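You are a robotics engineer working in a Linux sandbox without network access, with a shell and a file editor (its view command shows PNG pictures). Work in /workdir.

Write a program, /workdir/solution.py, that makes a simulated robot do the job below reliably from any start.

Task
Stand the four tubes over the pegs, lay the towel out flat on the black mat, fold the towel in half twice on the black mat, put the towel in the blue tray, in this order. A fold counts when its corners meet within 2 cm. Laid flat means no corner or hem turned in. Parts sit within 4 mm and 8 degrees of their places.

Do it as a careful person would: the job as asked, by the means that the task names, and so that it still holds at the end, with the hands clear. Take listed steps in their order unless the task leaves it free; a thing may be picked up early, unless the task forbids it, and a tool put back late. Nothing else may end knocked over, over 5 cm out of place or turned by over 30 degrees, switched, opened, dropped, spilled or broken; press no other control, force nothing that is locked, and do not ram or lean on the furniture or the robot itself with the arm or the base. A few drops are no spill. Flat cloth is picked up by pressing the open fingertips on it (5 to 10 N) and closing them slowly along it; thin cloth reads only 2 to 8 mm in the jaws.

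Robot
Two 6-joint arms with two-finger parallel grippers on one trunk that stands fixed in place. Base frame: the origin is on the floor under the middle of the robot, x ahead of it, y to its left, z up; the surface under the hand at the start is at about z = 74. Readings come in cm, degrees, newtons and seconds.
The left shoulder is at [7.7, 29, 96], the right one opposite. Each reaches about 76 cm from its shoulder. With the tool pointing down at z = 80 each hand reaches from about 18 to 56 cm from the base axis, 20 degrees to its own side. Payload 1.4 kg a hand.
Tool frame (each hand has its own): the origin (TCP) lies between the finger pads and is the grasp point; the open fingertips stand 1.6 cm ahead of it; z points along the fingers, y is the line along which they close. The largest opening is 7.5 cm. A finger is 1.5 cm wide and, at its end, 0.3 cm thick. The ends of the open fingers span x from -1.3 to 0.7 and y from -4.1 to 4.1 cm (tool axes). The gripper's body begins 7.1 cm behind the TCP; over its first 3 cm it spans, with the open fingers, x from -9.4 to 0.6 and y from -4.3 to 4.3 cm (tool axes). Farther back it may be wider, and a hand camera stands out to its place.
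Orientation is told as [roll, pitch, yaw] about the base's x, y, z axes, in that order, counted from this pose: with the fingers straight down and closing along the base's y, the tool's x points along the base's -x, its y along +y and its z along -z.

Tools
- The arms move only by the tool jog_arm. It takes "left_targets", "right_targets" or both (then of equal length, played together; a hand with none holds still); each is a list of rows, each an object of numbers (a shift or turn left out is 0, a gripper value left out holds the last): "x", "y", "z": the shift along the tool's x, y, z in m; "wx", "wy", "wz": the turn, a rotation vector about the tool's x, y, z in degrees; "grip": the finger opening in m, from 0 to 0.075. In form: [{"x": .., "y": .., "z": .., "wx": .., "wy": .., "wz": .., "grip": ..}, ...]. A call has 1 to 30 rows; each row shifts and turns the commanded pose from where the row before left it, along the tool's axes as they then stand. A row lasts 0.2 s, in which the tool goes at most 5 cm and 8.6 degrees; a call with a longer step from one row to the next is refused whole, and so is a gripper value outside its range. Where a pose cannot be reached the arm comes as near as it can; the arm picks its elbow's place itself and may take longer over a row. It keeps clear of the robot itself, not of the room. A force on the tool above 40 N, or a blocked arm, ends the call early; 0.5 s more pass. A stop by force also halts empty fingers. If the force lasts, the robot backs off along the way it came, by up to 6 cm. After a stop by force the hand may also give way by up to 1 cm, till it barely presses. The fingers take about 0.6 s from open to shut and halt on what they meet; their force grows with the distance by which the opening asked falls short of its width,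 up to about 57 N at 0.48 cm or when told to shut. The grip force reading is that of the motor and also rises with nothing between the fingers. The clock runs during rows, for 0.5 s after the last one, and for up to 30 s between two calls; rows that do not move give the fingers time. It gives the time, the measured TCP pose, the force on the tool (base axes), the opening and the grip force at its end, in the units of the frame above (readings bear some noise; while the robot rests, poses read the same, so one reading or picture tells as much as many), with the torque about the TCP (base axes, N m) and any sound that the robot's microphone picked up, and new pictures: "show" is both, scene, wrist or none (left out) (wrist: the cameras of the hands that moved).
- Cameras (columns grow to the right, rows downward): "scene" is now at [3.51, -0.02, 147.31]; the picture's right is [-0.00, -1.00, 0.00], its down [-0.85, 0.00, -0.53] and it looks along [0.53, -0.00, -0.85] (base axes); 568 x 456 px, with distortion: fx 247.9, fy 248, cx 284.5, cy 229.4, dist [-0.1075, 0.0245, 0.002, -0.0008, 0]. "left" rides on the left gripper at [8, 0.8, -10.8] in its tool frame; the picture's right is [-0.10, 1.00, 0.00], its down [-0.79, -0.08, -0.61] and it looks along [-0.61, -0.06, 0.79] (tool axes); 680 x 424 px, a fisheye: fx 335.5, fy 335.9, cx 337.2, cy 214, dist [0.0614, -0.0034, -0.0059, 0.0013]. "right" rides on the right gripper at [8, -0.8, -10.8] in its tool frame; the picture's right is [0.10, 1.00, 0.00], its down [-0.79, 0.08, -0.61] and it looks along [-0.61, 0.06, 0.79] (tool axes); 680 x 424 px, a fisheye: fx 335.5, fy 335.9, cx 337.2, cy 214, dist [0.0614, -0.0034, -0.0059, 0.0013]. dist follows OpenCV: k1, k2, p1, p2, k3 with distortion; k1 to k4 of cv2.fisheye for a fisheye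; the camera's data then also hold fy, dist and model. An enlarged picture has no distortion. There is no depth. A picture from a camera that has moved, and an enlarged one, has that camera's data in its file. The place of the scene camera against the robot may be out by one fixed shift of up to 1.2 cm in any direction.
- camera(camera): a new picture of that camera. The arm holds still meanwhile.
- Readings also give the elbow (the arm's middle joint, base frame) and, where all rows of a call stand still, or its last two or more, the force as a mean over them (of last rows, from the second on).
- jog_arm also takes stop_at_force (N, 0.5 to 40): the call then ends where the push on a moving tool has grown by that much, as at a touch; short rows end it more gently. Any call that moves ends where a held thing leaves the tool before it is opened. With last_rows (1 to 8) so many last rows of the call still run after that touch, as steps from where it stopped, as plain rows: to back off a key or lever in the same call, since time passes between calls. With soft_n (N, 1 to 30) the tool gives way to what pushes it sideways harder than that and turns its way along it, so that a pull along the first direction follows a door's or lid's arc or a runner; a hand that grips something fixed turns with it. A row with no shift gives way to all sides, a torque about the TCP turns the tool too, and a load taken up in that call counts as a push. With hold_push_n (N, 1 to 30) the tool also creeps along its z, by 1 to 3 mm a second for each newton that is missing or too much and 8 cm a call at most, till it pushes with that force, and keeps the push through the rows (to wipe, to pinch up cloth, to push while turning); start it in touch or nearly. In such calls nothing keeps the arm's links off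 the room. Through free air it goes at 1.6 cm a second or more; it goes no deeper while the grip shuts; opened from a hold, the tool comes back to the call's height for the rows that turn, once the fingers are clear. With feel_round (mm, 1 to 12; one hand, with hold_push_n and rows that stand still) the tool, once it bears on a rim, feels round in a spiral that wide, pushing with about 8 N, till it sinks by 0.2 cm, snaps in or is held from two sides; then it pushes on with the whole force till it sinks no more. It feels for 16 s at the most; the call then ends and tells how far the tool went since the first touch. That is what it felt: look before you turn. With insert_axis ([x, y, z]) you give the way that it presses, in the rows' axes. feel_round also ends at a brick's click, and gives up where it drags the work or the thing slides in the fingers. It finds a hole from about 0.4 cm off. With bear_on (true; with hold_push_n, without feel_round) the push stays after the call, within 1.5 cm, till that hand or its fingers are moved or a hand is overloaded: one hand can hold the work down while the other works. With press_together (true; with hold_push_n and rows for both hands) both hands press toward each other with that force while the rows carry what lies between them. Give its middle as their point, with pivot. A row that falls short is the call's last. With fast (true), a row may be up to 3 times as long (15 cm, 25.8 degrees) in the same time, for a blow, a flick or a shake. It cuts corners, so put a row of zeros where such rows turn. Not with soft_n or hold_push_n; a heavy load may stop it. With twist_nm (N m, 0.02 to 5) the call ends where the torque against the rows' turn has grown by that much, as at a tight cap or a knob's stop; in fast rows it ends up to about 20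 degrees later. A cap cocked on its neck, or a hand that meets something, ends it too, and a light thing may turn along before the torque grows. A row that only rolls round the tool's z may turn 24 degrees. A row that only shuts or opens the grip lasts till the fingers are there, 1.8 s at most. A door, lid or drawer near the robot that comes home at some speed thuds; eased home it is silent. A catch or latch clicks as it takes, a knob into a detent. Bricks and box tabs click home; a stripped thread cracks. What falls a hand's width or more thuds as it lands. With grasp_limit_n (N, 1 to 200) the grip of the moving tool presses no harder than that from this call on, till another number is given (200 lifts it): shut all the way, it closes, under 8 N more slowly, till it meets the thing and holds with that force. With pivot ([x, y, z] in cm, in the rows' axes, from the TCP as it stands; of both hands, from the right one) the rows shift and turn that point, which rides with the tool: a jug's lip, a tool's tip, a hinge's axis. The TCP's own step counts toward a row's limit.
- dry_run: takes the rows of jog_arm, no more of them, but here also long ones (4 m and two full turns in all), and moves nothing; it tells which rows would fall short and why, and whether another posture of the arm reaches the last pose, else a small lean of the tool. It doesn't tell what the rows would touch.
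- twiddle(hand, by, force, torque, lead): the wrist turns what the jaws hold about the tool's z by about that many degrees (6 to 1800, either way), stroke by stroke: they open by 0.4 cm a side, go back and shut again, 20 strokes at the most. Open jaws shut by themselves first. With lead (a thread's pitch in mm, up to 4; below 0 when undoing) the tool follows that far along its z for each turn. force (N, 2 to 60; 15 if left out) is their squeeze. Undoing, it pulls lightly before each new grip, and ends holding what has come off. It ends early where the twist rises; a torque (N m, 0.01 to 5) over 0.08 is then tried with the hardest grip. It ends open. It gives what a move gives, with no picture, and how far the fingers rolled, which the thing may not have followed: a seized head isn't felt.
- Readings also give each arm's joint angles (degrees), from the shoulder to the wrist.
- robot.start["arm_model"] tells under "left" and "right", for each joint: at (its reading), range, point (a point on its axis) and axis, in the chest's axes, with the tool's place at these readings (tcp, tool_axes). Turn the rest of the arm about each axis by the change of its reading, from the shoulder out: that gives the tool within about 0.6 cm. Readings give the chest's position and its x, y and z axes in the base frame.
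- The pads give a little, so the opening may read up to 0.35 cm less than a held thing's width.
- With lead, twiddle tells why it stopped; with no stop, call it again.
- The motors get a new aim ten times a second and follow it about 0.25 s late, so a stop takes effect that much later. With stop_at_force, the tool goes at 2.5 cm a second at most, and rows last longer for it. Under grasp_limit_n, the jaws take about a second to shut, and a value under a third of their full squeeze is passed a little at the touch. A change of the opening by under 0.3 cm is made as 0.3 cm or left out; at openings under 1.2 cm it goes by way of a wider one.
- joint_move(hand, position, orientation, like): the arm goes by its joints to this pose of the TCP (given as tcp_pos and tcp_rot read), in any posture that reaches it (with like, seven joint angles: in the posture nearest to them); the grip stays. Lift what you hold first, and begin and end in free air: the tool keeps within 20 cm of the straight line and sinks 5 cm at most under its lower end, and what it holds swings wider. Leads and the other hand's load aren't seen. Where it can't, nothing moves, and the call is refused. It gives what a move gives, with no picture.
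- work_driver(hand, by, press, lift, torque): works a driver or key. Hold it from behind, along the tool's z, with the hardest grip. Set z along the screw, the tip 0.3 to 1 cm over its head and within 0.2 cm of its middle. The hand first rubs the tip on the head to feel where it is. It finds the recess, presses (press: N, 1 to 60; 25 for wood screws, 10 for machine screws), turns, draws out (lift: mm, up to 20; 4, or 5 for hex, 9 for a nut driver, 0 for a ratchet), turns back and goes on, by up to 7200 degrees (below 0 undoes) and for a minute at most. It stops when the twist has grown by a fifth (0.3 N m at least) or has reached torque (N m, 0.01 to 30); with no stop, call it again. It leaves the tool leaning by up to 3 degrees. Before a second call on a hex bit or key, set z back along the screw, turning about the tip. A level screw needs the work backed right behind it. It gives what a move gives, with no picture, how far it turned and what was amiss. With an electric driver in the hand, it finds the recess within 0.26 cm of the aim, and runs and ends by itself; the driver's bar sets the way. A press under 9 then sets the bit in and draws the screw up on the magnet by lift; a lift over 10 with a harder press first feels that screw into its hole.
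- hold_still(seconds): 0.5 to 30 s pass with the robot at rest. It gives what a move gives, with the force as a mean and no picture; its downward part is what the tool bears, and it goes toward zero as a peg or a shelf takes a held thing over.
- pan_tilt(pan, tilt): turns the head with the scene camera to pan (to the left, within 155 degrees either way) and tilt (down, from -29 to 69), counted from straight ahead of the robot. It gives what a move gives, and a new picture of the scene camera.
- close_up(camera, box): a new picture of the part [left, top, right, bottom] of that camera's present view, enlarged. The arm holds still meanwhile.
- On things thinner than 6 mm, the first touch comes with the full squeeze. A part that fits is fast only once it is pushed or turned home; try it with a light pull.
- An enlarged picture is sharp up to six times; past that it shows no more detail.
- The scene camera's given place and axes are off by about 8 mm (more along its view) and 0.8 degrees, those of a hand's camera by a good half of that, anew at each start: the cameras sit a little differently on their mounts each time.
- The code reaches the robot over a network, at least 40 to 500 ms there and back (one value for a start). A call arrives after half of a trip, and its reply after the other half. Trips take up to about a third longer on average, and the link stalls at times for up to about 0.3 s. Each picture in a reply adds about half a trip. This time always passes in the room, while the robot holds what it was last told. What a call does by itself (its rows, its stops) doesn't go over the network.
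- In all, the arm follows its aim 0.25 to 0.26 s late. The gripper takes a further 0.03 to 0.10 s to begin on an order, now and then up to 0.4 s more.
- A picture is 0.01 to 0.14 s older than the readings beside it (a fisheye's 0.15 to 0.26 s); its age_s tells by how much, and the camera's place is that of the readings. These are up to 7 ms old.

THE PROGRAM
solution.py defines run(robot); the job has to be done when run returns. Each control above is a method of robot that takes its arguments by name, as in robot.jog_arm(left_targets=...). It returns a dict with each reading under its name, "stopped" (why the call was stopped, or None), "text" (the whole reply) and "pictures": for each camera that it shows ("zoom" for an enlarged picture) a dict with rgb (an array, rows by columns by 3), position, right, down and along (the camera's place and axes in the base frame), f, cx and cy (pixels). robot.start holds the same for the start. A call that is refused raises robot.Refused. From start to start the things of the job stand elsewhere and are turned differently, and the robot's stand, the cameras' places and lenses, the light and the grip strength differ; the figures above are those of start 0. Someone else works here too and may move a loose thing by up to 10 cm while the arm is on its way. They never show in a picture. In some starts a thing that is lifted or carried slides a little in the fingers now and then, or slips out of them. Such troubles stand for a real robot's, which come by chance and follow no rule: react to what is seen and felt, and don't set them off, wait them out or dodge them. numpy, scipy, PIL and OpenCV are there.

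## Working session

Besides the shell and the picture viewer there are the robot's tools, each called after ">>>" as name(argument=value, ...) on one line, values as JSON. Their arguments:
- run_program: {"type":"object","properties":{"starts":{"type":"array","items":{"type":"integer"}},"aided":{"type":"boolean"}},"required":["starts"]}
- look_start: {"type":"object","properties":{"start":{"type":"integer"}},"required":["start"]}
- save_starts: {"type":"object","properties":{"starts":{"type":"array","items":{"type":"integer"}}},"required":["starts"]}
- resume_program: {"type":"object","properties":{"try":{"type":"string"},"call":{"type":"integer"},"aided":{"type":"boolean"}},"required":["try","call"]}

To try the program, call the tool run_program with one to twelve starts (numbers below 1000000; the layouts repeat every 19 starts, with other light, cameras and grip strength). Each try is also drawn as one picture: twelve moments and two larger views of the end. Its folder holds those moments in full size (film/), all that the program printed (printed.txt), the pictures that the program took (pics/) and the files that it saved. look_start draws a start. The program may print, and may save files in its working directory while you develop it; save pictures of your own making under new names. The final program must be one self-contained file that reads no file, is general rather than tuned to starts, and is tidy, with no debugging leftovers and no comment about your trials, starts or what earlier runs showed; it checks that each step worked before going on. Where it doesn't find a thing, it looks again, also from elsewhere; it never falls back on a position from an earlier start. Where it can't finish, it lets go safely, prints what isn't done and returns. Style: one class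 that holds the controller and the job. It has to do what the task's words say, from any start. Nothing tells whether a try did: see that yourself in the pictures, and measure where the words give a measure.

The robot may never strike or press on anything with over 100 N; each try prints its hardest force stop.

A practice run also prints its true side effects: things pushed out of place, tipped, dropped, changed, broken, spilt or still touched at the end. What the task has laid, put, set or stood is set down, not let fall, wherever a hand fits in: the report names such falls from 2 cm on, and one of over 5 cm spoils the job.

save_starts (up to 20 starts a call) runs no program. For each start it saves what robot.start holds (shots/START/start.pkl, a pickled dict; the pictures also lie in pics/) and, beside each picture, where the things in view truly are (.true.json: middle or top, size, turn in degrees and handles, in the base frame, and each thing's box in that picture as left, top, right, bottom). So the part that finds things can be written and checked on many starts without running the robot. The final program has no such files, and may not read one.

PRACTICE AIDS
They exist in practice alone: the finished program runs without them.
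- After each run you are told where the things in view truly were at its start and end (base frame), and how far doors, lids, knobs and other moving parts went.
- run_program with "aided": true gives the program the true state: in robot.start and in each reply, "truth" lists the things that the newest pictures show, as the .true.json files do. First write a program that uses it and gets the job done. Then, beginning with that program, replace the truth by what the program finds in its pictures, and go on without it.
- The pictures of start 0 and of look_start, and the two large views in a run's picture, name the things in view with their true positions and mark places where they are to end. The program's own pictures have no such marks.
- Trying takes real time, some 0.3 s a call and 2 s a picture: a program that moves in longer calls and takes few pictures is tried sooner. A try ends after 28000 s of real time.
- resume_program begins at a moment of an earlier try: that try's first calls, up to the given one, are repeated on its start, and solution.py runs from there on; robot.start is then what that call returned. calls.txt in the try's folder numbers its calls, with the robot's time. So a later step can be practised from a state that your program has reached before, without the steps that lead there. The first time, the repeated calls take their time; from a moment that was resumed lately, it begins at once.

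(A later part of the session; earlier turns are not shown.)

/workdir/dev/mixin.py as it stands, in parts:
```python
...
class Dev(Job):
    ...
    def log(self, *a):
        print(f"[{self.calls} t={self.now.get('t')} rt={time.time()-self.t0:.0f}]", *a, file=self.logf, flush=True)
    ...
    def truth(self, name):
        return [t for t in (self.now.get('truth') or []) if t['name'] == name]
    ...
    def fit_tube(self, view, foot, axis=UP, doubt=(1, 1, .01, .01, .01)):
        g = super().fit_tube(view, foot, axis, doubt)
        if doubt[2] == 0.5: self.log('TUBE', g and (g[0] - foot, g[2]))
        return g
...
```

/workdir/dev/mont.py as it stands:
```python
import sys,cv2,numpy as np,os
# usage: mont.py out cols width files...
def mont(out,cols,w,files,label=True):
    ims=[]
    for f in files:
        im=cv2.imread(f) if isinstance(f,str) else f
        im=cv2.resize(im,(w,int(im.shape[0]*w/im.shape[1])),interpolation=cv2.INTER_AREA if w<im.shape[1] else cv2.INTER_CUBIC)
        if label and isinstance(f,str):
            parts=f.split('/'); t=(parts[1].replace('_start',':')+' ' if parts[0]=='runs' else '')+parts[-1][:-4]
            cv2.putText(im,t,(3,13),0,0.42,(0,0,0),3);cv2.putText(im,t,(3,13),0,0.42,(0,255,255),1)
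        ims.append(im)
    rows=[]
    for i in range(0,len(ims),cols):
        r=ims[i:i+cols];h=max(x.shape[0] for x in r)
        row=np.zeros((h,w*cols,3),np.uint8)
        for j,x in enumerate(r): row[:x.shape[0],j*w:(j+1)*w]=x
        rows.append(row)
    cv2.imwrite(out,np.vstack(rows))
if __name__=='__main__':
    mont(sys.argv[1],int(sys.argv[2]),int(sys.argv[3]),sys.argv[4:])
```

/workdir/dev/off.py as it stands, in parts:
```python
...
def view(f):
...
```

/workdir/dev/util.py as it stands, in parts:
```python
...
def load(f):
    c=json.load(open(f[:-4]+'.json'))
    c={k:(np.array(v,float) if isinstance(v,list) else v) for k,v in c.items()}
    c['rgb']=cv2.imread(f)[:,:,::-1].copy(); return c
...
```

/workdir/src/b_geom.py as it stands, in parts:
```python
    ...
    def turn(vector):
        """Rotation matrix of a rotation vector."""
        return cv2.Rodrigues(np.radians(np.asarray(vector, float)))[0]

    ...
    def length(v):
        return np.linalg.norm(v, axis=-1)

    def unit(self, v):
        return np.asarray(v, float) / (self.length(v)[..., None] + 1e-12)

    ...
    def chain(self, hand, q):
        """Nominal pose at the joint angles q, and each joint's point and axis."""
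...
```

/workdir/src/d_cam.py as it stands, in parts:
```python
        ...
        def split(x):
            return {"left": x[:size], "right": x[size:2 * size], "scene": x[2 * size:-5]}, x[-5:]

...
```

View /workdir/pics/m.png

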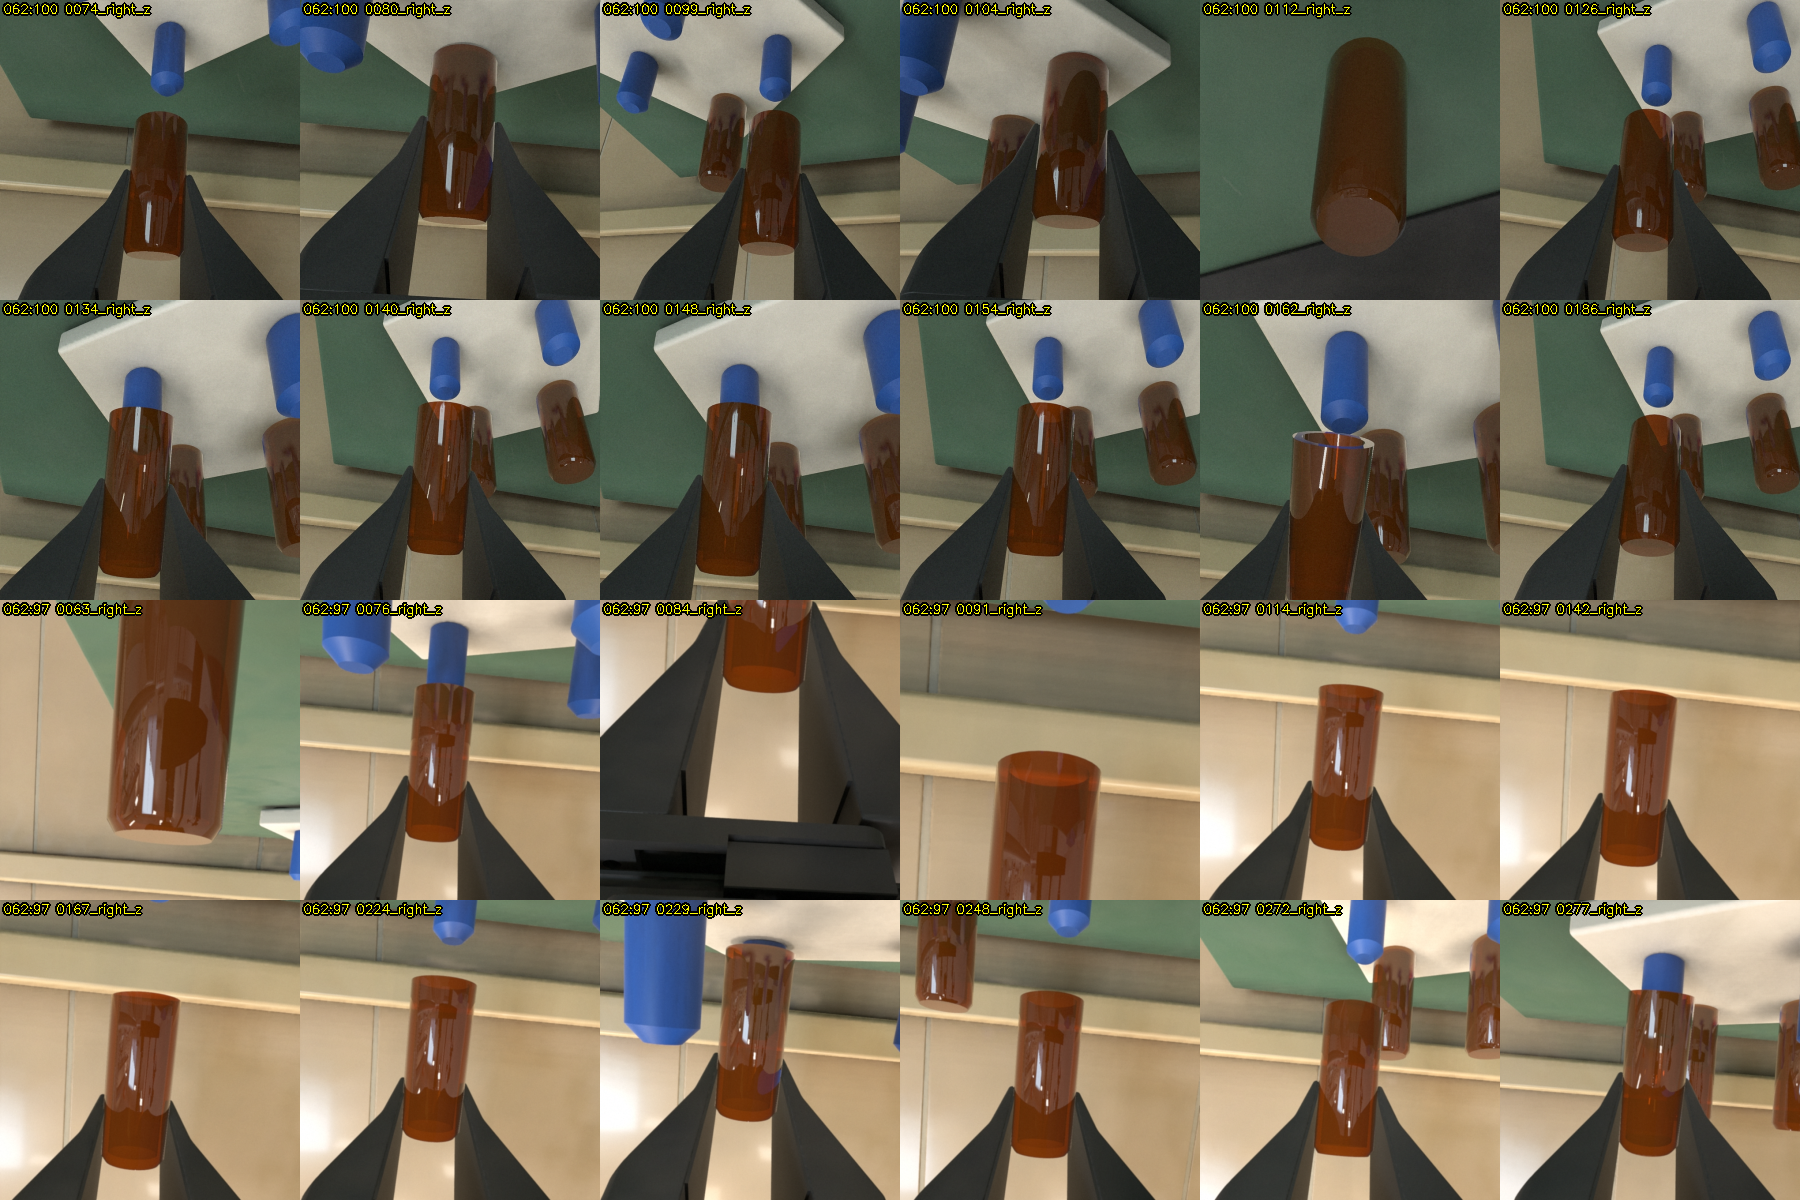

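```bash
cd /workdir; cat dev/off.py; cat > dev/t25.py <<'EOF'
import sys,re,glob,pickle; sys.path.insert(0,'dev'); import numpy as np
np.set_printoptions(precision=2,suppress=True,linewidth=200)
def arr(s): return np.array([float(x) for x in s.split()])
for d in sorted(glob.glob(f'runs/{sys.argv[1]}_*')):
    L=open(d+'/log.txt').read().split('\n'); peg=None
    for i,l in enumerate(L):
        m=re.search(r'PLAN \[(.*?)\] \[(.*?)\] (\S+) lean (\S+)',l)
        if m: peg=arr(m[2]); lean=m[4]; ht=m[3]
        m=re.search(r'PEG \[(.*?)\]',l)
        if m:
            peg=peg+arr(m[1]); n=int(l[1:].split()[0]); r=re.search(r'REVIEW \[(.*?)\] \[(.*?)\].*foot \[(.*?)\] err \[(.*?)\]',L[i+1]); foot=arr(r[3])
            r2=re.search(r'foot \[(.*?)\] err \[(.*?)\]',L[i+2])
            T=pickle.load(open(f'{d}/v/{n:04d}_right_z.pkl','rb'))['truth']
            tu=[t for t in T if t['name']=='rinsed tube' and t['centre'][2]>81]; dr=[t for t in T if t['name']=='peg drainer']
            if not tu or not dr: print(d,n,'no truth'); continue
            a=np.radians(dr[0]['yaw']+45+90*np.arange(4)); P=np.c_[dr[0]['centre'][0]+4.25*np.cos(a),dr[0]['centre'][1]+4.25*np.sin(a),[75.45]*4]
            c=np.array(tu[0]['centre'])-[0,0,3.25]; p=P[np.argmin(np.linalg.norm(P-c,axis=1))]
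            print(d[9:],n,'lean',lean,'miss',(c-p)-(foot-peg),'tilt',tu[0].get('tilt'),'slide',arr(r[2]),'pegz',round(peg[2]-75.45,2),'then',r2 and arr(r2[2]))
EOF
python3 dev/t25.py 062
```

```text
import sys,glob,json,os,pickle; sys.path.insert(0,'/workdir/dev'); os.chdir('/workdir')
from mont import mont
exec(''.join(open(f).read() for f in sorted(glob.glob('src/*.py'))))
np.set_printoptions(precision=2, suppress=True, linewidth=200)
class R_: start={}
def job(run=None,name='cal'):
    j=Job(R_())
    if run: j.__dict__.update(pickle.load(open(f'runs/{run}/state_{name}.pkl','rb')))
    return j
def view(f):
    f=f[:-4] if f.endswith(('.png','.pkl')) else f
    v=pickle.load(open(f+'.pkl','rb')); v['rgb']=cv2.imread(f+'.png')[:,:,::-1].copy(); v['name']=f
    if 'gain' not in v:
        o=sorted(glob.glob(os.path.dirname(f)+'/*_'+v['camera']+'.png'))
        if o:
            w=pickle.load(open(o[0][:-4]+'.pkl','rb')); w['rgb']=cv2.imread(o[0])[:,:,::-1]; v['gain']=GREY/job().own_grey(w)
        else: v['gain']=GREY/np.median(v['rgb'][v['rgb'].max(-1)<110],0)
    v['rgb']=(v['rgb']*v['gain']).astype(np.float32); return v
def truth(i):
    d={}
    for c in ['scene','left','right']:
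        for o in json.load(open(f'/workdir/shots/{i%19}/pics/000_{c}.true.json'))['things']:
            o=dict(o);o.pop('box',None); d[json.dumps(o)]=o
    T={}
    for o in d.values(): T.setdefault(o['name'],[]).append(o)
    return T
def bgr(v): return np.clip(v['rgb'][:,:,::-1],0,255).astype(np.uint8).copy()
def draw_plan(plan,corners=(),true=None,text=''):
    im=bgr(plan)[::-1,::-1].copy(); H,W=im.shape[:2]; P=lambda p: ip((W-1-(p[1]-plan['grid'][0,0,1])/CELL,H-1-(p[0]-plan['grid'][0,0,0])/CELL))
    cv2.drawContours(im,cv2.findContours(plan['cloth'][::-1,::-1].astype(np.uint8),cv2.RETR_LIST,cv2.CHAIN_APPROX_NONE)[0],-1,(0,160,0),1)
    for p in ([] if true is None else true): cv2.circle(im,P(p),4,(255,0,0),1)
    for c in corners:
        cv2.line(im,P(c['tip']),P(c['tip']+5*c['edges'][0]),(0,255,255),2); cv2.line(im,P(c['tip']),P(c['tip']+2.5*c['edges'][1]),(255,255,0),2)
        cv2.putText(im,f"{c['doubt']:.1f}/{c['missing']:.1f}",tuple(np.add(P(c['tip']),(-30,-6)).tolist()),0,0.5,(255,0,255),1)
    cv2.putText(im,text,(3,14),0,0.5,(0,255,255),1); return im
def ip(p): return tuple(int(round(float(x))) for x in p)
start100 74 lean 35 miss [ 0.15  0.04 -0.11] tilt 0 slide [0.03 0.   0.06] pegz 0.29 then [ 0.04 -0.12  0.55]
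start100 99 lean 30 miss [ 0.14  0.   -0.18] tilt 0 slide [-0.05  0.02  0.09] pegz 0.19 then [ 0.01 -0.1   0.48]
start100 126 lean 25 miss [ 0.17  0.1  -0.28] tilt 1 slide [0.15 0.13 0.14] pegz 0.19 then [1.23 0.14 1.98]
start100 140 lean 25 miss [ 0.03  0.04 -0.07] tilt 26 slide [ 0.16 -0.11  0.16] pegz 0.22 then [ 1.03 -0.03  2.05]
start100 154 lean 25 miss [ 0.22  0.03 -0.2 ] tilt 24 slide [ 0.04  0.   -0.03] pegz 0.19 then [2.17 0.28 3.19]
start100 186 lean 25 miss [ 0.21  0.07 -0.27] tilt 0 slide [0.04 0.1  0.05] pegz 0.23 then [-0.02 -0.02  0.54]
start101 76 lean 35 miss [ 0.19 -0.01 -0.11] tilt 1 slide [-0.13  0.05 -0.  ] pegz 0.04 then [-0.02 -0.03  0.47]
start101 101 lean 35 miss [ 0.04 -0.07 -0.12] tilt 0 slide [ 0.07 -0.   -0.  ] pegz -0.01 then [-0.01  0.01  0.37]
start101 124 lean 25 miss [ 0.22  0.03 -0.27] tilt 0 slide [-0.05  0.1  -0.06] pegz 0.11 then [-0.07  0.16  0.43]
start101 148 lean 25 miss [ 0.28  0.14 -0.27] tilt 0 slide [ 0.08  0.1  -0.05] pegz 0.06 then [-0.07 -0.12  0.47]
start102 77 lean 25 miss [ 0.15 -0.03 -0.19] tilt 0 slide [ 0.11 -0.06 -0.06] pegz 0.04 then [-0.06 -0.01  0.38]
start102 107 lean 25 miss [ 0.11  0.13 -0.14] tilt 1 slide [-0.01  0.1  -0.09] pegz 0.27 then [-0.03  0.2   0.29]
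start102 138 lean 25 miss [ 0.14  0.06 -0.11] tilt 0 slide [ 0.    0.02 -0.05] pegz -0.04 then [-0.05  0.03  0.42]
start102 160 lean 30 miss [ 0.19  0.05 -0.13] tilt 0 slide [0.12 0.   0.05] pegz -0.03 then [-0.08  0.22  0.39]
start104 76 lean 25 miss [ 0.07 -0.06 -0.16] tilt 0 slide [-0.03 -0.05 -0.06] pegz 0.14 then [0.05 0.02 0.42]
start104 100 lean 25 miss [-0.02  0.09 -0.13] tilt 1 slide [ 0.05  0.1  -0.02] pegz 0.1 then [ 0.08 -0.05  0.53]
start104 121 lean 25 miss [ 0.2  -0.02 -0.14] tilt 0 slide [0.02 0.04 0.07] pegz 0.06 then [0.09 0.06 0.48]
start104 148 lean 25 miss [ 0.16  0.01 -0.14] tilt 0 slide [0.27 0.05 0.03] pegz 0.04 then [-0.02 -0.24  0.4 ]
start95 73 lean 40 miss [ 0.01 -0.11 -0.06] tilt 1 slide [-0.04 -0.02  0.2 ] pegz 0.07 then [0.11 0.24 0.54]
start95 100 lean 45 miss [ 0.08  0.01 -0.03] tilt 0 slide [-0.04 -0.07  0.04] pegz 0.06 then [0.06 0.06 0.4 ]
start95 124 lean 25 miss [ 0.22 -0.    0.01] tilt 1 slide [-0.15 -0.11 -0.09] pegz 0.35 then [-0.01  0.24  0.37]
start95 151 lean 25 miss [ 0.2   0.03 -0.2 ] tilt 0 slide [ 0.1  -0.06 -0.04] pegz 0.11 then [-0.08  0.12  0.35]
start96 74 lean 50 miss [ 0.13 -0.06 -0.03] tilt 0 slide [-0.02  0.06  0.18] pegz 0.12 then [-0.09  0.02  0.43]
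start96 103 lean 50 miss [ 0.1   0.   -0.05] tilt 0 slide [-0.1   0.02  0.1 ] pegz 0.12 then [0.26 0.23 0.67]
start96 131 lean 35 miss [ 0.21  0.02 -0.17] tilt 0 slide [0.11 0.04 0.07] pegz 0.11 then [ 0.04 -0.23  0.42]
start96 163 lean 30 miss [ 0.15 -0.05 -0.21] tilt 1 slide [-0.09  0.01  0.07] pegz 0.22 then [-0.05  0.09  0.34]
start97 76 lean 65 miss [-0.08 -0.05 -0.7 ] tilt 2 slide [ 2.59 -0.24  0.85] pegz 0.19 then [-1.5   0.19 -4.99]
start97 224 lean 65 miss [-0.   -0.06 -0.07] tilt 1 slide [-0.31 -0.05 -0.2 ] pegz 0.15 then [0.1  0.25 0.59]
start97 248 lean 60 miss [ 0.09  0.1  -0.04] tilt 1 slide [-0.34 -0.05 -0.09] pegz 0.02 then [ 0.07 -0.07  0.38]
start97 272 lean 50 miss [ 0.09  0.05 -0.22] tilt 0 slide [0.09 0.05 0.05] pegz -0.1 then [0.81 0.23 1.57]
start97 294 lean 45 miss [ 0.12  0.07 -0.17] tilt 1 slide [ 0.12 -0.13 -0.28] pegz -0.02 then [ 0.14 -0.03  0.72]
start98 75 lean 30 miss [ 0.23 -0.12  0.02] tilt 0 slide [ 0.05  0.13 -0.06] pegz 0.68 then [-0.12 -0.06  0.04]
start98 104 lean 30 miss [ 0.11 -0.05 -0.16] tilt 0 slide [-0.12  0.02 -0.18] pegz 0.3 then [ 0.01 -0.01  0.44]
start98 129 lean 25 miss [ 0.09 -0.07 -0.17] tilt 0 slide [-0.09  0.18 -0.16] pegz 0.2 then [-0.01  0.05  0.57]
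start98 158 lean 25 miss [ 0.06 -0.15 -0.08] tilt 1 slide [-0.02  0.05 -0.1 ] pegz 0.25 then [-0.05 -0.02  0.39]
start99 77 lean 40 miss [ 0.06  0.06 -0.06] tilt 1 slide [-0.19  0.02 -0.02] pegz 0.46 then [-0.06 -0.14  0.33]
start99 101 lean 35 miss [ 0.13 -0.13 -0.19] tilt 0 slide [-0.07  0.08 -0.09] pegz 0.27 then [-0.03 -0.07  0.41]
start99 131 lean 25 miss [ 0.19 -0.03 -0.25] tilt 0 slide [-0.04  0.03 -0.1 ] pegz 0.43 then [-0.05  0.09  0.46]
start99 155 lean 30 miss [ 0.25  0.06 -0.12] tilt 0 slide [ 0.04 -0.02 -0.16] pegz 0.24 then [-0.05  0.05  0.53]
```

```bash
cd /workdir; sed -n 70,92p runs/062_start97/calls.txt | cut -c1-200; python3 - <<'EOF'
import sys; sys.path.insert(0,'dev'); from off import *
for n in ('0076','0084','0091','0224','0229'):
    v=pickle.load(open(f'runs/062_start97/v/{n}_right_z.pkl','rb')); p,F=v['hands']['right']; print(n,v['joints'],p,F[:,2],[(t['name'],t['centre'],t.get('tilt')) for t in v['truth']])
EOF
python3 - <<'EOF'
import sys; sys.path.insert(0,'dev'); from off import *
for i in range(19):
    T=truth(i); d=T['peg drainer'][0]; a=np.radians(d['yaw']+45+90*np.arange(4)); print(i,T['black mat'][0]['top'],np.round(np.max(np.hypot(d['centre'][0]+4.25*np.cos(a)-6,d['centre'][1]+4.25*np.sin(a)+30)),1))
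EOF
```

```text
70 96.3 s jog_arm
71 97.4 s jog_arm
72 98.3 s jog_arm
73 99.1 s jog_arm
74 99.9 s jog_arm
75 100.0 s camera
76 100.2 s close_up
77 101.9 s jog_arm
78 102.7 s jog_arm
79 103.5 s jog_arm
80 104.3 s jog_arm
81 105.2 s jog_arm
82 107.6 s jog_arm
83 107.7 s camera
84 107.8 s close_up
85 110.2 s jog_arm
86 111.0 s jog_arm
87 111.8 s jog_arm
88 112.7 s jog_arm
89 113.7 s jog_arm
90 113.7 s camera
91 113.9 s close_up
92 115.3 s jog_arm
0 [48.0, -1.5, 74.3] 63.6
1 [43.0, -6.5, 74.3] 65.7
2 [48.0, -1.5, 74.3] 71.7
3 [43.0, -1.5, 74.3] 60.1
4 [48.0, -1.5, 74.3] 61.6
5 [38.0, -1.5, 74.3] 59.6
6 [48.0, -1.5, 74.3] 60.4
7 [43.0, 3.5, 74.3] 52.5
8 [38.0, -1.5, 74.3] 54.0
9 [43.0, 3.5, 74.3] 47.5
10 [43.0, 3.5, 74.3] 49.4
11 [38.0, -1.5, 74.3] 42.4
12 [43.0, -6.5, 74.3] 63.2
13 [43.0, 3.5, 74.3] 49.0
14 [43.0, 3.5, 74.3] 54.3
15 [48.0, -1.5, 74.3] 67.0
16 [38.0, 3.5, 74.3] 48.5
17 [48.0, -1.5, 74.3] 53.9
18 [38.0, 3.5, 74.3] 52.1Traceback (most recent call last):
  File "<stdin>", line 3, in <module>
KeyError: 'centre'
```

```bash
cd /workdir; python3 - <<'EOF'
import sys; sys.path.insert(0,'dev'); from off import *
for n in ('0076','0084','0091','0224','0229'):
    v=pickle.load(open(f'runs/062_start97/v/{n}_right_z.pkl','rb')); p,F=v['hands']['right']; print(n,v['joints'],p,F[:,2],[(t['name'],t.get('centre'),t.get('tilt')) for t in v['truth']])
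EOF
```

```text
0076 [ 0.7 82.9 16.8 17.4 -0.6  3.5] [ 78.3  -28.99  87.22] [ 0.91  0.   -0.4 ] [('peg drainer', [73.7, -27.7, 76.5], 0), ('rinsed tube', [43.6, -26.2, 77.3], 0), ('rinsed tube', [42.5, -32.7, 77.3], 0), ('rinsed tube', [77.6, -29.1, 81.7], 2), ('rinsed tube', [30.5, -29.0, 77.3], 0), ('towel', [66.2, 34.8, 75.9], None), ('black mat', None, None), ('tray', None, None), ('blue tray', [38.2, 33.1, 75.1], 0)]
0084 [ 0.8 91.1 17.5 18.1 -0.3  3.5] [ 75.9  -28.85  76.36] [ 0.83  0.01 -0.55] [('peg drainer', [73.7, -27.7, 76.5], 0), ('rinsed tube', [43.6, -26.2, 77.3], 0), ('rinsed tube', [42.5, -32.7, 77.3], 0), ('rinsed tube', [77.8, -29.1, 79.0], 1), ('rinsed tube', [30.5, -29.0, 77.3], 0), ('towel', [66.2, 34.8, 75.9], None), ('black mat', None, None), ('tray', None, None), ('blue tray', [38.2, 33.1, 75.1], 0)]
0091 [ 0.7 79.  15.7 22.8 -0.7  3.5] [ 77.67 -29.02  91.05] [ 0.91  0.   -0.41] [('peg drainer', [73.0, -27.7, 76.5], 0), ('rinsed tube', [43.6, -26.2, 77.3], 0), ('rinsed tube', [42.5, -32.7, 77.3], 0), ('rinsed tube', [78.1, -29.2, 85.9], 5), ('rinsed tube', [30.5, -29.0, 77.3], 0), ('towel', [66.2, 34.8, 75.9], None), ('black mat', None, None), ('tray', None, None), ('blue tray', [38.2, 33.1, 75.1], 0)]
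0224 [ 0.5 73.9 36.8  7.7 -0.6  3.3] [ 77.04 -29.28  86.01] [ 0.91 -0.   -0.42] [('peg drainer', [73.0, -27.7, 76.5], 0), ('rinsed tube', [43.6, -26.2, 77.3], 0), ('rinsed tube', [42.5, -32.7, 77.3], 0), ('rinsed tube', [76.5, -29.4, 84.0], 1), ('rinsed tube', [30.5, -29.0, 77.3], 0), ('towel', [66.2, 34.8, 75.9], None), ('black mat', None, None), ('tray', None, None), ('blue tray', [38.2, 33.1, 75.1], 0)]
0229 [ 0.9 81.3 34.2  2.2 -0.6  3. ] [ 77.59 -28.81  80.83] [ 0.91  0.01 -0.41] [('peg drainer', [73.0, -27.7, 76.5], 0), ('rinsed tube', [43.6, -26.2, 77.3], 0), ('rinsed tube', [42.5, -32.7, 77.3], 0), ('rinsed tube', [76.9, -29.3, 79.0], 0), ('rinsed tube', [30.5, -29.0, 77.3], 0), ('towel', [66.2, 34.8, 75.9], None), ('black mat', None, None), ('tray', None, None), ('blue tray', [38.2, 33.1, 75.1], 0)]
```

```bash
cd /workdir; python3 - <<'EOF'
import sys; sys.path.insert(0,'dev'); from off import *
j=job()
for f in sorted(glob.glob('runs/062_start97/v/*_right.pkl'))[8:]:
    v=pickle.load(open(f,'rb')); p,F=j.chain('right',v['joints'])[0]; print(f[-14:-10],v['joints'],(v['told'][0]-p)@F)
EOF
python3 -c "
import pickle;s=pickle.load(open('shots/0/start.pkl','rb'));print(s['arm_model']['right'])"
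```

```text
0062 [-15.6  12.8 155.8 -49.4   5.5   0.6] [  7.99  -0.75 -10.82]
0075 [ 0.7 82.9 16.8 17.4 -0.6  3.5] [  8.89  -0.86 -10.85]
0083 [ 0.8 91.1 17.5 18.1 -0.3  3.5] [  8.35  -0.81 -10.76]
0090 [ 0.7 79.  15.7 22.8 -0.7  3.5] [  7.59  -0.74 -10.93]
0102 [-14.4  14.1 153.8 -48.6   4.2   1.3] [  8.    -0.72 -10.82]
0113 [ 0.6 75.3 32.9 10.3 -0.4  3.5] [  8.02  -0.75 -10.79]
0125 [-14.3  15.  152.8 -48.7   4.1   1.3] [  7.95  -0.74 -10.83]
0141 [ 0.7 74.6 32.3 10.1 -0.8  3.1] [  8.35  -0.83 -10.82]
0153 [-14.1  15.8 150.8 -47.2   4.2   1.4] [  7.99  -0.78 -10.83]
0166 [ 0.6 74.4 33.3  9.7 -0.6  3.3] [  8.01  -0.75 -10.84]
0178 [-13.9  16.5 149.6 -46.7   3.7   1.5] [  7.93  -0.75 -10.79]
0193 [ 0.6 75.3 32.4 10.5 -0.6  3.4] [  7.96  -0.75 -10.81]
0205 [-13.6  18.2 147.2 -46.3   3.6   1.6] [  7.97  -0.76 -10.82]
0223 [ 0.5 73.9 36.8  7.7 -0.6  3.3] [  7.91  -0.81 -10.8 ]
0228 [ 0.9 81.3 34.2  2.2 -0.6  3. ] [  7.97  -0.76 -10.79]
0236 [-11.1   9.1 151.6 -34.8  18.2  -7.9] [  8.01  -0.73 -10.85]
0247 [ 6.2 67.9 43.4 12.5 -5.7  6.2] [  7.98  -0.75 -10.81]
0255 [ 6.4 73.3 47.8  2.1 -5.7  6.6] [  8.    -0.74 -10.82]
0263 [ 13.8  11.6 136.4  -8.5 -25.4  27. ] [  7.99  -0.79 -10.81]
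0271 [-2.1 66.3 41.  26.3  1.7  1.5] [  8.04  -0.71 -10.82]
0276 [-1.5 70.1 46.7 14.2  1.   2.1] [  8.02  -0.75 -10.82]
0284 [-16.8  -1.8 143.3  30.   45.  -70.6] [  7.96  -0.75 -10.81]
0293 [ 3.7 63.8 44.9 30.3 -2.8  7.5] [  7.95  -0.79 -10.81]
0301 [ 4.  68.6 49.3 20.4 -2.7  6.6] [  7.99  -0.75 -10.8 ]
{'at': [28.31, 11.35, 0.0, 96.69, 72.0, 89.24, 28.03], 'range': [[-148.0, 173.0], [-88.0, 118.0], [0.0, 0.0], [2.0, 175.0], [-88.0, 88.0], [2.0, 178.0], [-118.0, 118.0]], 'point': [[6.0, -30.0, -4.09], [7.76, -29.05, 0.0], [7.76, -29.05, 0.0], [12.34, -26.58, 25.88], [34.48, -14.65, 24.0], [37.95, -12.79, 16.6], [34.45, -14.62, 13.07]], 'axis': [[0.0, 0.0, 1.0], [-0.4743, 0.8804, 0.0], [0.0, 0.0, 0.0], [-0.4743, 0.8804, 0.0], [-0.4743, 0.8804, 0.0], [-0.8804, -0.4743, 0.0007], [-0.007, 0.0114, -0.9999]], 'slides': [False, False, False, False, False, False, False], 'tcp': [29.96, -14.49, 0.0], 'tool_axes': [[-1.0, -0.0051, 0.0069], [-0.005, 0.9999, 0.0114], [-0.007, 0.0114, -0.9999]]}
```

```bash
cd /workdir; python3 - <<'EOF'
import sys; sys.path.insert(0,'dev'); from off import *
j=job()
for s in (97,96,95):
  for f in sorted(glob.glob(f'runs/062_start{s}/v/*_right*.pkl'))[8:]:
    v=pickle.load(open(f,'rb')); p,F=v['hands']['right']
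    T=[np.array(t['centre']) for t in v['truth'] if t['name']=='rinsed tube']
    if p[0]<60: continue
    t=min(T,key=lambda t:np.linalg.norm(t-p)); print(s,f.split('/')[-1][:-4].ljust(13),v['joints'][1:4],p,t-p,v.get('age_s'))
EOF
```

```text
97 0075_right    [82.9 16.8 17.4] [ 78.3  -28.99  87.22] [-0.8  -0.11 -5.92] 0.223
97 0076_right_z  [82.9 16.8 17.4] [ 78.3  -28.99  87.22] [-0.7  -0.11 -5.52] 0.206
97 0083_right    [91.1 17.5 18.1] [ 75.9  -28.85  76.36] [ 1.9  -0.25  2.64] 0.203
97 0084_right_z  [91.1 17.5 18.1] [ 75.9  -28.85  76.36] [ 1.9  -0.25  2.64] 0.21
97 0090_right    [79.  15.7 22.8] [ 77.67 -29.02  91.05] [ 0.43 -0.18 -5.45] 0.204
97 0091_right_z  [79.  15.7 22.8] [ 77.67 -29.02  91.05] [ 0.43 -0.18 -5.15] 0.197
97 0113_right    [75.3 32.9 10.3] [ 77.29 -29.08  86.44] [-0.49 -0.02 -1.74] 0.207
97 0114_right_z  [75.3 32.9 10.3] [ 77.29 -29.08  86.44] [-0.49 -0.02 -1.74] 0.22
97 0141_right    [74.6 32.3 10.1] [ 77.61 -29.09  87.85] [-0.51 -0.11 -2.15] 0.218
97 0142_right_z  [74.6 32.3 10.1] [ 77.61 -29.09  87.85] [-0.61 -0.11 -2.35] 0.211
97 0166_right    [74.4 33.3  9.7] [ 77.47 -29.15  87.45] [-0.47 -0.05 -1.75] 0.202
97 0167_right_z  [74.4 33.3  9.7] [ 77.47 -29.15  87.45] [-0.47 -0.05 -1.75] 0.195
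97 0193_right    [75.3 32.4 10.5] [ 77.38 -29.14  86.77] [-0.38  0.04 -2.17] 0.221
97 0194_right_z  [75.3 32.4 10.5] [ 77.38 -29.14  86.77] [-0.38  0.04 -2.17] 0.194
97 0223_right    [73.9 36.8  7.7] [ 77.04 -29.28  86.01] [-0.54 -0.12 -2.01] 0.196
97 0224_right_z  [73.9 36.8  7.7] [ 77.04 -29.28  86.01] [-0.54 -0.12 -2.01] 0.212
97 0228_right    [81.3 34.2  2.2] [ 77.59 -28.81  80.83] [-0.69 -0.49 -1.83] 0.214
97 0229_right_z  [81.3 34.2  2.2] [ 77.59 -28.81  80.83] [-0.69 -0.49 -1.83] 0.197
97 0247_right    [67.9 43.4 12.5] [ 74.37 -23.62  86.58] [ 0.13 -0.38 -1.58] 0.212
97 0248_right_z  [67.9 43.4 12.5] [ 74.37 -23.62  86.58] [ 0.13 -0.38 -1.58] 0.195
97 0255_right    [73.3 47.8  2.1] [ 74.42 -23.36  80.22] [ 0.18 -0.44 -1.52] 0.195
97 0256_right_z  [73.3 47.8  2.1] [ 74.42 -23.36  80.22] [ 0.18 -0.44 -1.52] 0.211
97 0271_right    [66.3 41.  26.3] [ 71.53 -31.83  86.11] [-0.03 -0.07 -1.31] 0.223
97 0272_right_z  [66.3 41.  26.3] [ 71.53 -31.83  86.11] [-0.03 -0.07 -1.41] 0.216
97 0276_right    [70.1 46.7 14.2] [ 72.44 -31.33  81.06] [-0.34 -0.37 -1.06] 0.198
97 0277_right_z  [70.1 46.7 14.2] [ 72.44 -31.33  81.06] [-0.34 -0.37 -1.06] 0.191
97 0293_right    [63.8 44.9 30.3] [ 69.09 -26.07  85.16] [-0.29 -0.43 -0.46] 0.212
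97 0294_right_z  [63.8 44.9 30.3] [ 69.09 -26.07  85.16] [-0.29 -0.43 -0.46] 0.205
97 0301_right    [68.6 49.3 20.4] [ 69.54 -25.77  79.31] [-0.34 -0.43 -0.41] 0.202
97 0302_right_z  [68.6 49.3 20.4] [ 69.54 -25.77  79.31] [-0.34 -0.43 -0.41] 0.195
96 0073_right    [63.7 48.  20.7] [ 71.75 -29.52  85.2 ] [-0.05 -0.68 -0.7 ] 0.216
96 0074_right_z  [63.7 48.  20.7] [ 71.75 -29.52  85.2 ] [-0.05 -0.68 -0.7 ] 0.205
96 0081_right    [67.7 54.1  9.9] [ 71.77 -29.27  79.4 ] [-0.07 -0.63 -0.7 ] 0.21
96 0082_right_z  [67.7 54.1  9.9] [ 71.77 -29.27  79.4 ] [-0.07 -0.63 -0.7 ] 0.189
96 0102_right    [66.5 41.7 26.6] [ 71.33 -35.48  85.47] [-0.43 -0.22 -0.87] 0.196
96 0103_right_z  [66.5 41.7 26.6] [ 71.33 -35.48  85.47] [-0.43 -0.22 -0.87] 0.208
96 0110_right    [69.4 49.7 14.7] [ 71.37 -35.38  79.79] [-0.57 -0.42 -0.89] 0.213
96 0111_right_z  [69.4 49.7 14.7] [ 71.37 -35.38  79.79] [-0.57 -0.42 -0.89] 0.202
96 0130_right    [60.5 46.2 39.7] [ 66.18 -28.36  85.47] [-0.38 -0.54 -0.97] 0.216
96 0131_right_z  [60.5 46.2 39.7] [ 66.18 -28.36  85.47] [-0.38 -0.54 -0.97] 0.204
96 0138_right    [64.6 51.9 30. ] [ 66.46 -28.46  79.51] [-0.46 -0.34 -0.81] 0.201
96 0139_right_z  [64.6 51.9 30. ] [ 66.46 -28.46  79.51] [-0.46 -0.34 -0.81] 0.2
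96 0162_right    [65.9 34.5 50.8] [ 65.27 -34.55  85.27] [-0.57 -0.15 -0.97] 0.208
96 0163_right_z  [65.9 34.5 50.8] [ 65.27 -34.55  85.27] [-0.57 -0.15 -1.07] 0.197
96 0170_right    [67.4 44.7 39.1] [ 65.35 -34.5   79.5 ] [-0.55 -0.4  -0.8 ] 0.216
96 0171_right_z  [67.4 44.7 39.1] [ 65.35 -34.5   79.5 ] [-0.55 -0.4  -0.8 ] 0.205
95 0072_right    [65.2 40.1 36.3] [ 68.56 -35.81  84.76] [ 0.24 -0.19 -0.66] 0.206
95 0073_right_z  [65.2 40.1 36.3] [ 68.56 -35.81  84.76] [ 0.24 -0.19 -0.66] 0.192
95 0080_right    [68.3 46.8 25.2] [ 69.15 -35.48  79.43] [ 0.25 -0.52 -0.53] 0.205
95 0081_right_z  [68.3 46.8 25.2] [ 69.15 -35.48  79.43] [ 0.25 -0.52 -0.53] 0.191
95 0099_right    [58.6 55.1 21.6] [ 69.27 -29.51  85.12] [-0.07 -0.19 -0.62] 0.192
95 0100_right_z  [58.6 55.1 21.6] [ 69.27 -29.51  85.12] [-0.07 -0.19 -0.62] 0.188
95 0104_right    [63.4 59.9 11.3] [ 69.51 -29.54  79.29] [-0.01 -0.26 -0.59] 0.216
95 0105_right_z  [63.4 59.9 11.3] [ 69.51 -29.54  79.29] [-0.01 -0.26 -0.59] 0.213
95 0123_right    [66.6 31.5 57. ] [ 63.4  -35.65  85.22] [ 0.1  -0.15 -0.62] 0.205
95 0124_right_z  [66.6 31.5 57. ] [ 63.4  -35.65  85.22] [ 0.   -0.15 -0.62] 0.202
95 0131_right    [67.6 43.  44.5] [ 63.52 -35.4   79.31] [-0.12 -0.5  -0.61] 0.214
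95 0132_right_z  [67.6 43.  44.5] [ 63.52 -35.4   79.31] [-0.12 -0.5  -0.61] 0.211
95 0150_right    [63.9 37.1 54.2] [ 63.16 -29.58  85.04] [-0.06 -0.62 -0.84] 0.19
95 0151_right_z  [63.9 37.1 54.2] [ 63.16 -29.58  85.04] [-0.06 -0.62 -0.84] 0.197
95 0158_right    [66.9 44.3 44.1] [ 63.49 -29.02  79.29] [-0.09 -0.58 -0.59] 0.192
95 0159_right_z  [66.9 44.3 44.1] [ 63.49 -29.02  79.29] [-0.09 -0.58 -0.59] 0.188
```

```bash
cd /workdir; cat > dev/t26.py <<'EOF'
import sys,re,time; sys.path.insert(0,'dev'); from off import *
from multiprocessing import Pool
def arr(s): return np.array([float(x) for x in s.split()])
def one(a):
    d,n,t0=a; j=job(); v=view(f'{d}/v/{n:04d}_right_z'); p,F=v['hands']['right']; out=[]; t=time.time()
    tu=min([t for t in v['truth'] if t['name']=='rinsed tube'],key=lambda t:j.length(np.array(t['centre'])-p))
    for sl,pv in [(0,0),(1.2,0),(2.4,0),(-1.2,0),(0,13),(0,26),(0,40),(0,-13),(0,-26)]:
        R=j.turn([0,pv,0]); ax=j.unit(-t0); f=j.fit_tube(v,p+F@R@(t0-sl*ax),F@R@ax,(0.3,0.3,1,3,3))
        out.append(f and f[2] or 0)
    return d[9:],n,tu['tilt'],np.array(out),round(time.time()-t,1)
jobs=[]
for d in sorted(glob.glob('runs/062_*'))[:3]+['runs/062_start97','runs/062_start96']:
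    for l in open(d+'/log.txt'):
        if 'PLAN' in l: t0=None
        m=re.search(r'REVIEW \[(.*?)\]',l)
        if m:
            t0=arr(m[1]) if t0 is None else t0; jobs.append((d,int(l[1:].split()[0]),t0))
for r in Pool(8).map(one,jobs): print(*r)
EOF
nproc; OMP_NUM_THREADS=1 python3 dev/t26.py
```

```text
2
start100 74 0 [0.86 0.89 0.45 0.64 0.55 0.45 0.45 0.71 0.43] 2.0
start100 80 3 [0.9  0.84 0.43 0.64 0.79 0.54 0.56 0.63 0.44] 1.8
start100 99 0 [0.88 0.57 0.42 0.58 0.5  0.48 0.43 0.67 0.5 ] 1.8
start100 104 2 [0.87 0.91 0.45 0.59 0.5  0.36 0.31 0.66 0.52] 1.8
start100 126 1 [0.95 0.93 0.55 0.52 0.58 0.51 0.53 0.69 0.56] 1.9
start100 134 26 [0.68 0.62 0.54 0.51 0.64 0.9  0.75 0.57 0.42] 1.7
start100 140 26 [0.69 0.62 0.67 0.46 0.6  0.83 0.78 0.54 0.44] 1.7
start100 148 24 [0.68 0.62 0.42 0.54 0.63 0.9  0.74 0.53 0.5 ] 1.6
start100 154 24 [0.63 0.6  0.6  0.54 0.77 0.94 0.65 0.58 0.51] 1.8
start100 162 50 [0.43 0.53 0.4  0.46 0.49 0.52 0.65 0.46 0.37] 1.8
start100 186 0 [0.93 0.64 0.52 0.51 0.41 0.46 0.54 0.57 0.44] 1.8
start100 192 1 [0.79 0.52 0.5  0.49 0.48 0.5  0.48 0.6  0.57] 1.9
start101 76 1 [0.96 0.71 0.44 0.65 0.56 0.53 0.54 0.69 0.54] 1.8
start101 83 0 [0.87 0.57 0.   0.86 0.53 0.47 0.47 0.54 0.47] 1.6
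start101 101 0 [0.77 0.8  0.43 0.63 0.62 0.6  0.53 0.76 0.53] 1.9
start101 106 0 [0.85 0.84 0.4  0.61 0.55 0.6  0.55 0.6  0.45] 1.9
start101 124 0 [0.94 0.61 0.5  0.73 0.53 0.43 0.46 0.67 0.39] 1.8
start101 129 0 [0.85 0.53 0.38 0.52 0.62 0.47 0.41 0.59 0.35] 1.8
start101 148 0 [0.91 0.64 0.49 0.7  0.56 0.45 0.52 0.6  0.42] 1.9
start101 153 1 [0.82 0.78 0.5  0.59 0.58 0.45 0.45 0.61 0.47] 1.7
start102 77 0 [0.93 0.62 0.54 0.62 0.56 0.5  0.52 0.62 0.4 ] 1.8
start102 85 0 [0.83 0.56 0.45 0.68 0.63 0.5  0.42 0.64 0.48] 1.6
start102 107 1 [0.88 0.6  0.48 0.58 0.54 0.56 0.59 0.6  0.51] 1.7
start102 115 0 [0.79 0.5  0.43 0.6  0.39 0.39 0.46 0.67 0.44] 2.1
start102 138 0 [0.92 0.66 0.47 0.75 0.46 0.45 0.53 0.74 0.41] 2.0
start102 142 0 [0.88 0.51 0.41 0.61 0.35 0.49 0.48 0.65 0.39] 1.9
start102 160 0 [0.81 0.68 0.4  0.63 0.41 0.51 0.45 0.71 0.47] 1.8
start102 165 0 [0.85 0.94 0.52 0.67 0.5  0.58 0.45 0.62 0.45] 2.0
start97 76 2 [0.66 0.61 0.85 0.4  0.48 0.46 0.37 0.44 0.36] 1.9
start97 84 1 [0.38 0.16 0.   0.41 0.32 0.27 0.26 0.35 0.32] 1.4
start97 224 1 [0.92 0.55 0.41 0.91 0.55 0.56 0.53 0.68 0.43] 1.6
start97 229 0 [0.72 0.46 0.37 0.75 0.56 0.64 0.56 0.6  0.7 ] 1.7
start97 248 1 [0.96 0.54 0.42 0.94 0.62 0.59 0.51 0.64 0.68] 1.4
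start97 256 0 [0.77 0.42 0.32 0.78 0.62 0.57 0.51 0.71 0.66] 1.4
start97 272 0 [0.9  0.47 0.37 0.64 0.59 0.55 0.65 0.71 0.54] 1.3
start97 277 14 [0.54 0.42 0.35 0.62 0.72 0.77 0.67 0.53 0.53] 1.3
start97 294 1 [0.92 0.57 0.44 0.48 0.77 0.64 0.64 0.66 0.55] 1.5
start97 302 8 [0.63 0.49 0.39 0.57 0.8  0.65 0.48 0.61 0.53] 1.3
start96 74 0 [0.97 0.55 0.48 0.63 0.65 0.52 0.65 0.66 0.59] 1.3
start96 82 1 [0.69 0.37 0.28 0.56 0.52 0.44 0.48 0.56 0.45] 1.3
start96 103 0 [0.94 0.58 0.47 0.58 0.63 0.51 0.58 0.72 0.58] 1.3
start96 111 7 [0.79 0.5  0.41 0.52 0.78 0.57 0.43 0.57 0.63] 1.3
start96 131 0 [0.83 0.81 0.38 0.51 0.54 0.51 0.48 0.8  0.44] 1.8
start96 139 2 [0.77 0.8  0.34 0.68 0.62 0.49 0.55 0.45 0.51] 0.9
start96 163 1 [0.86 0.54 0.39 0.51 0.49 0.52 0.46 0.63 0.42] 1.5
start96 171 1 [0.8  0.51 0.45 0.58 0.51 0.47 0.47 0.56 0.58] 1.0
```

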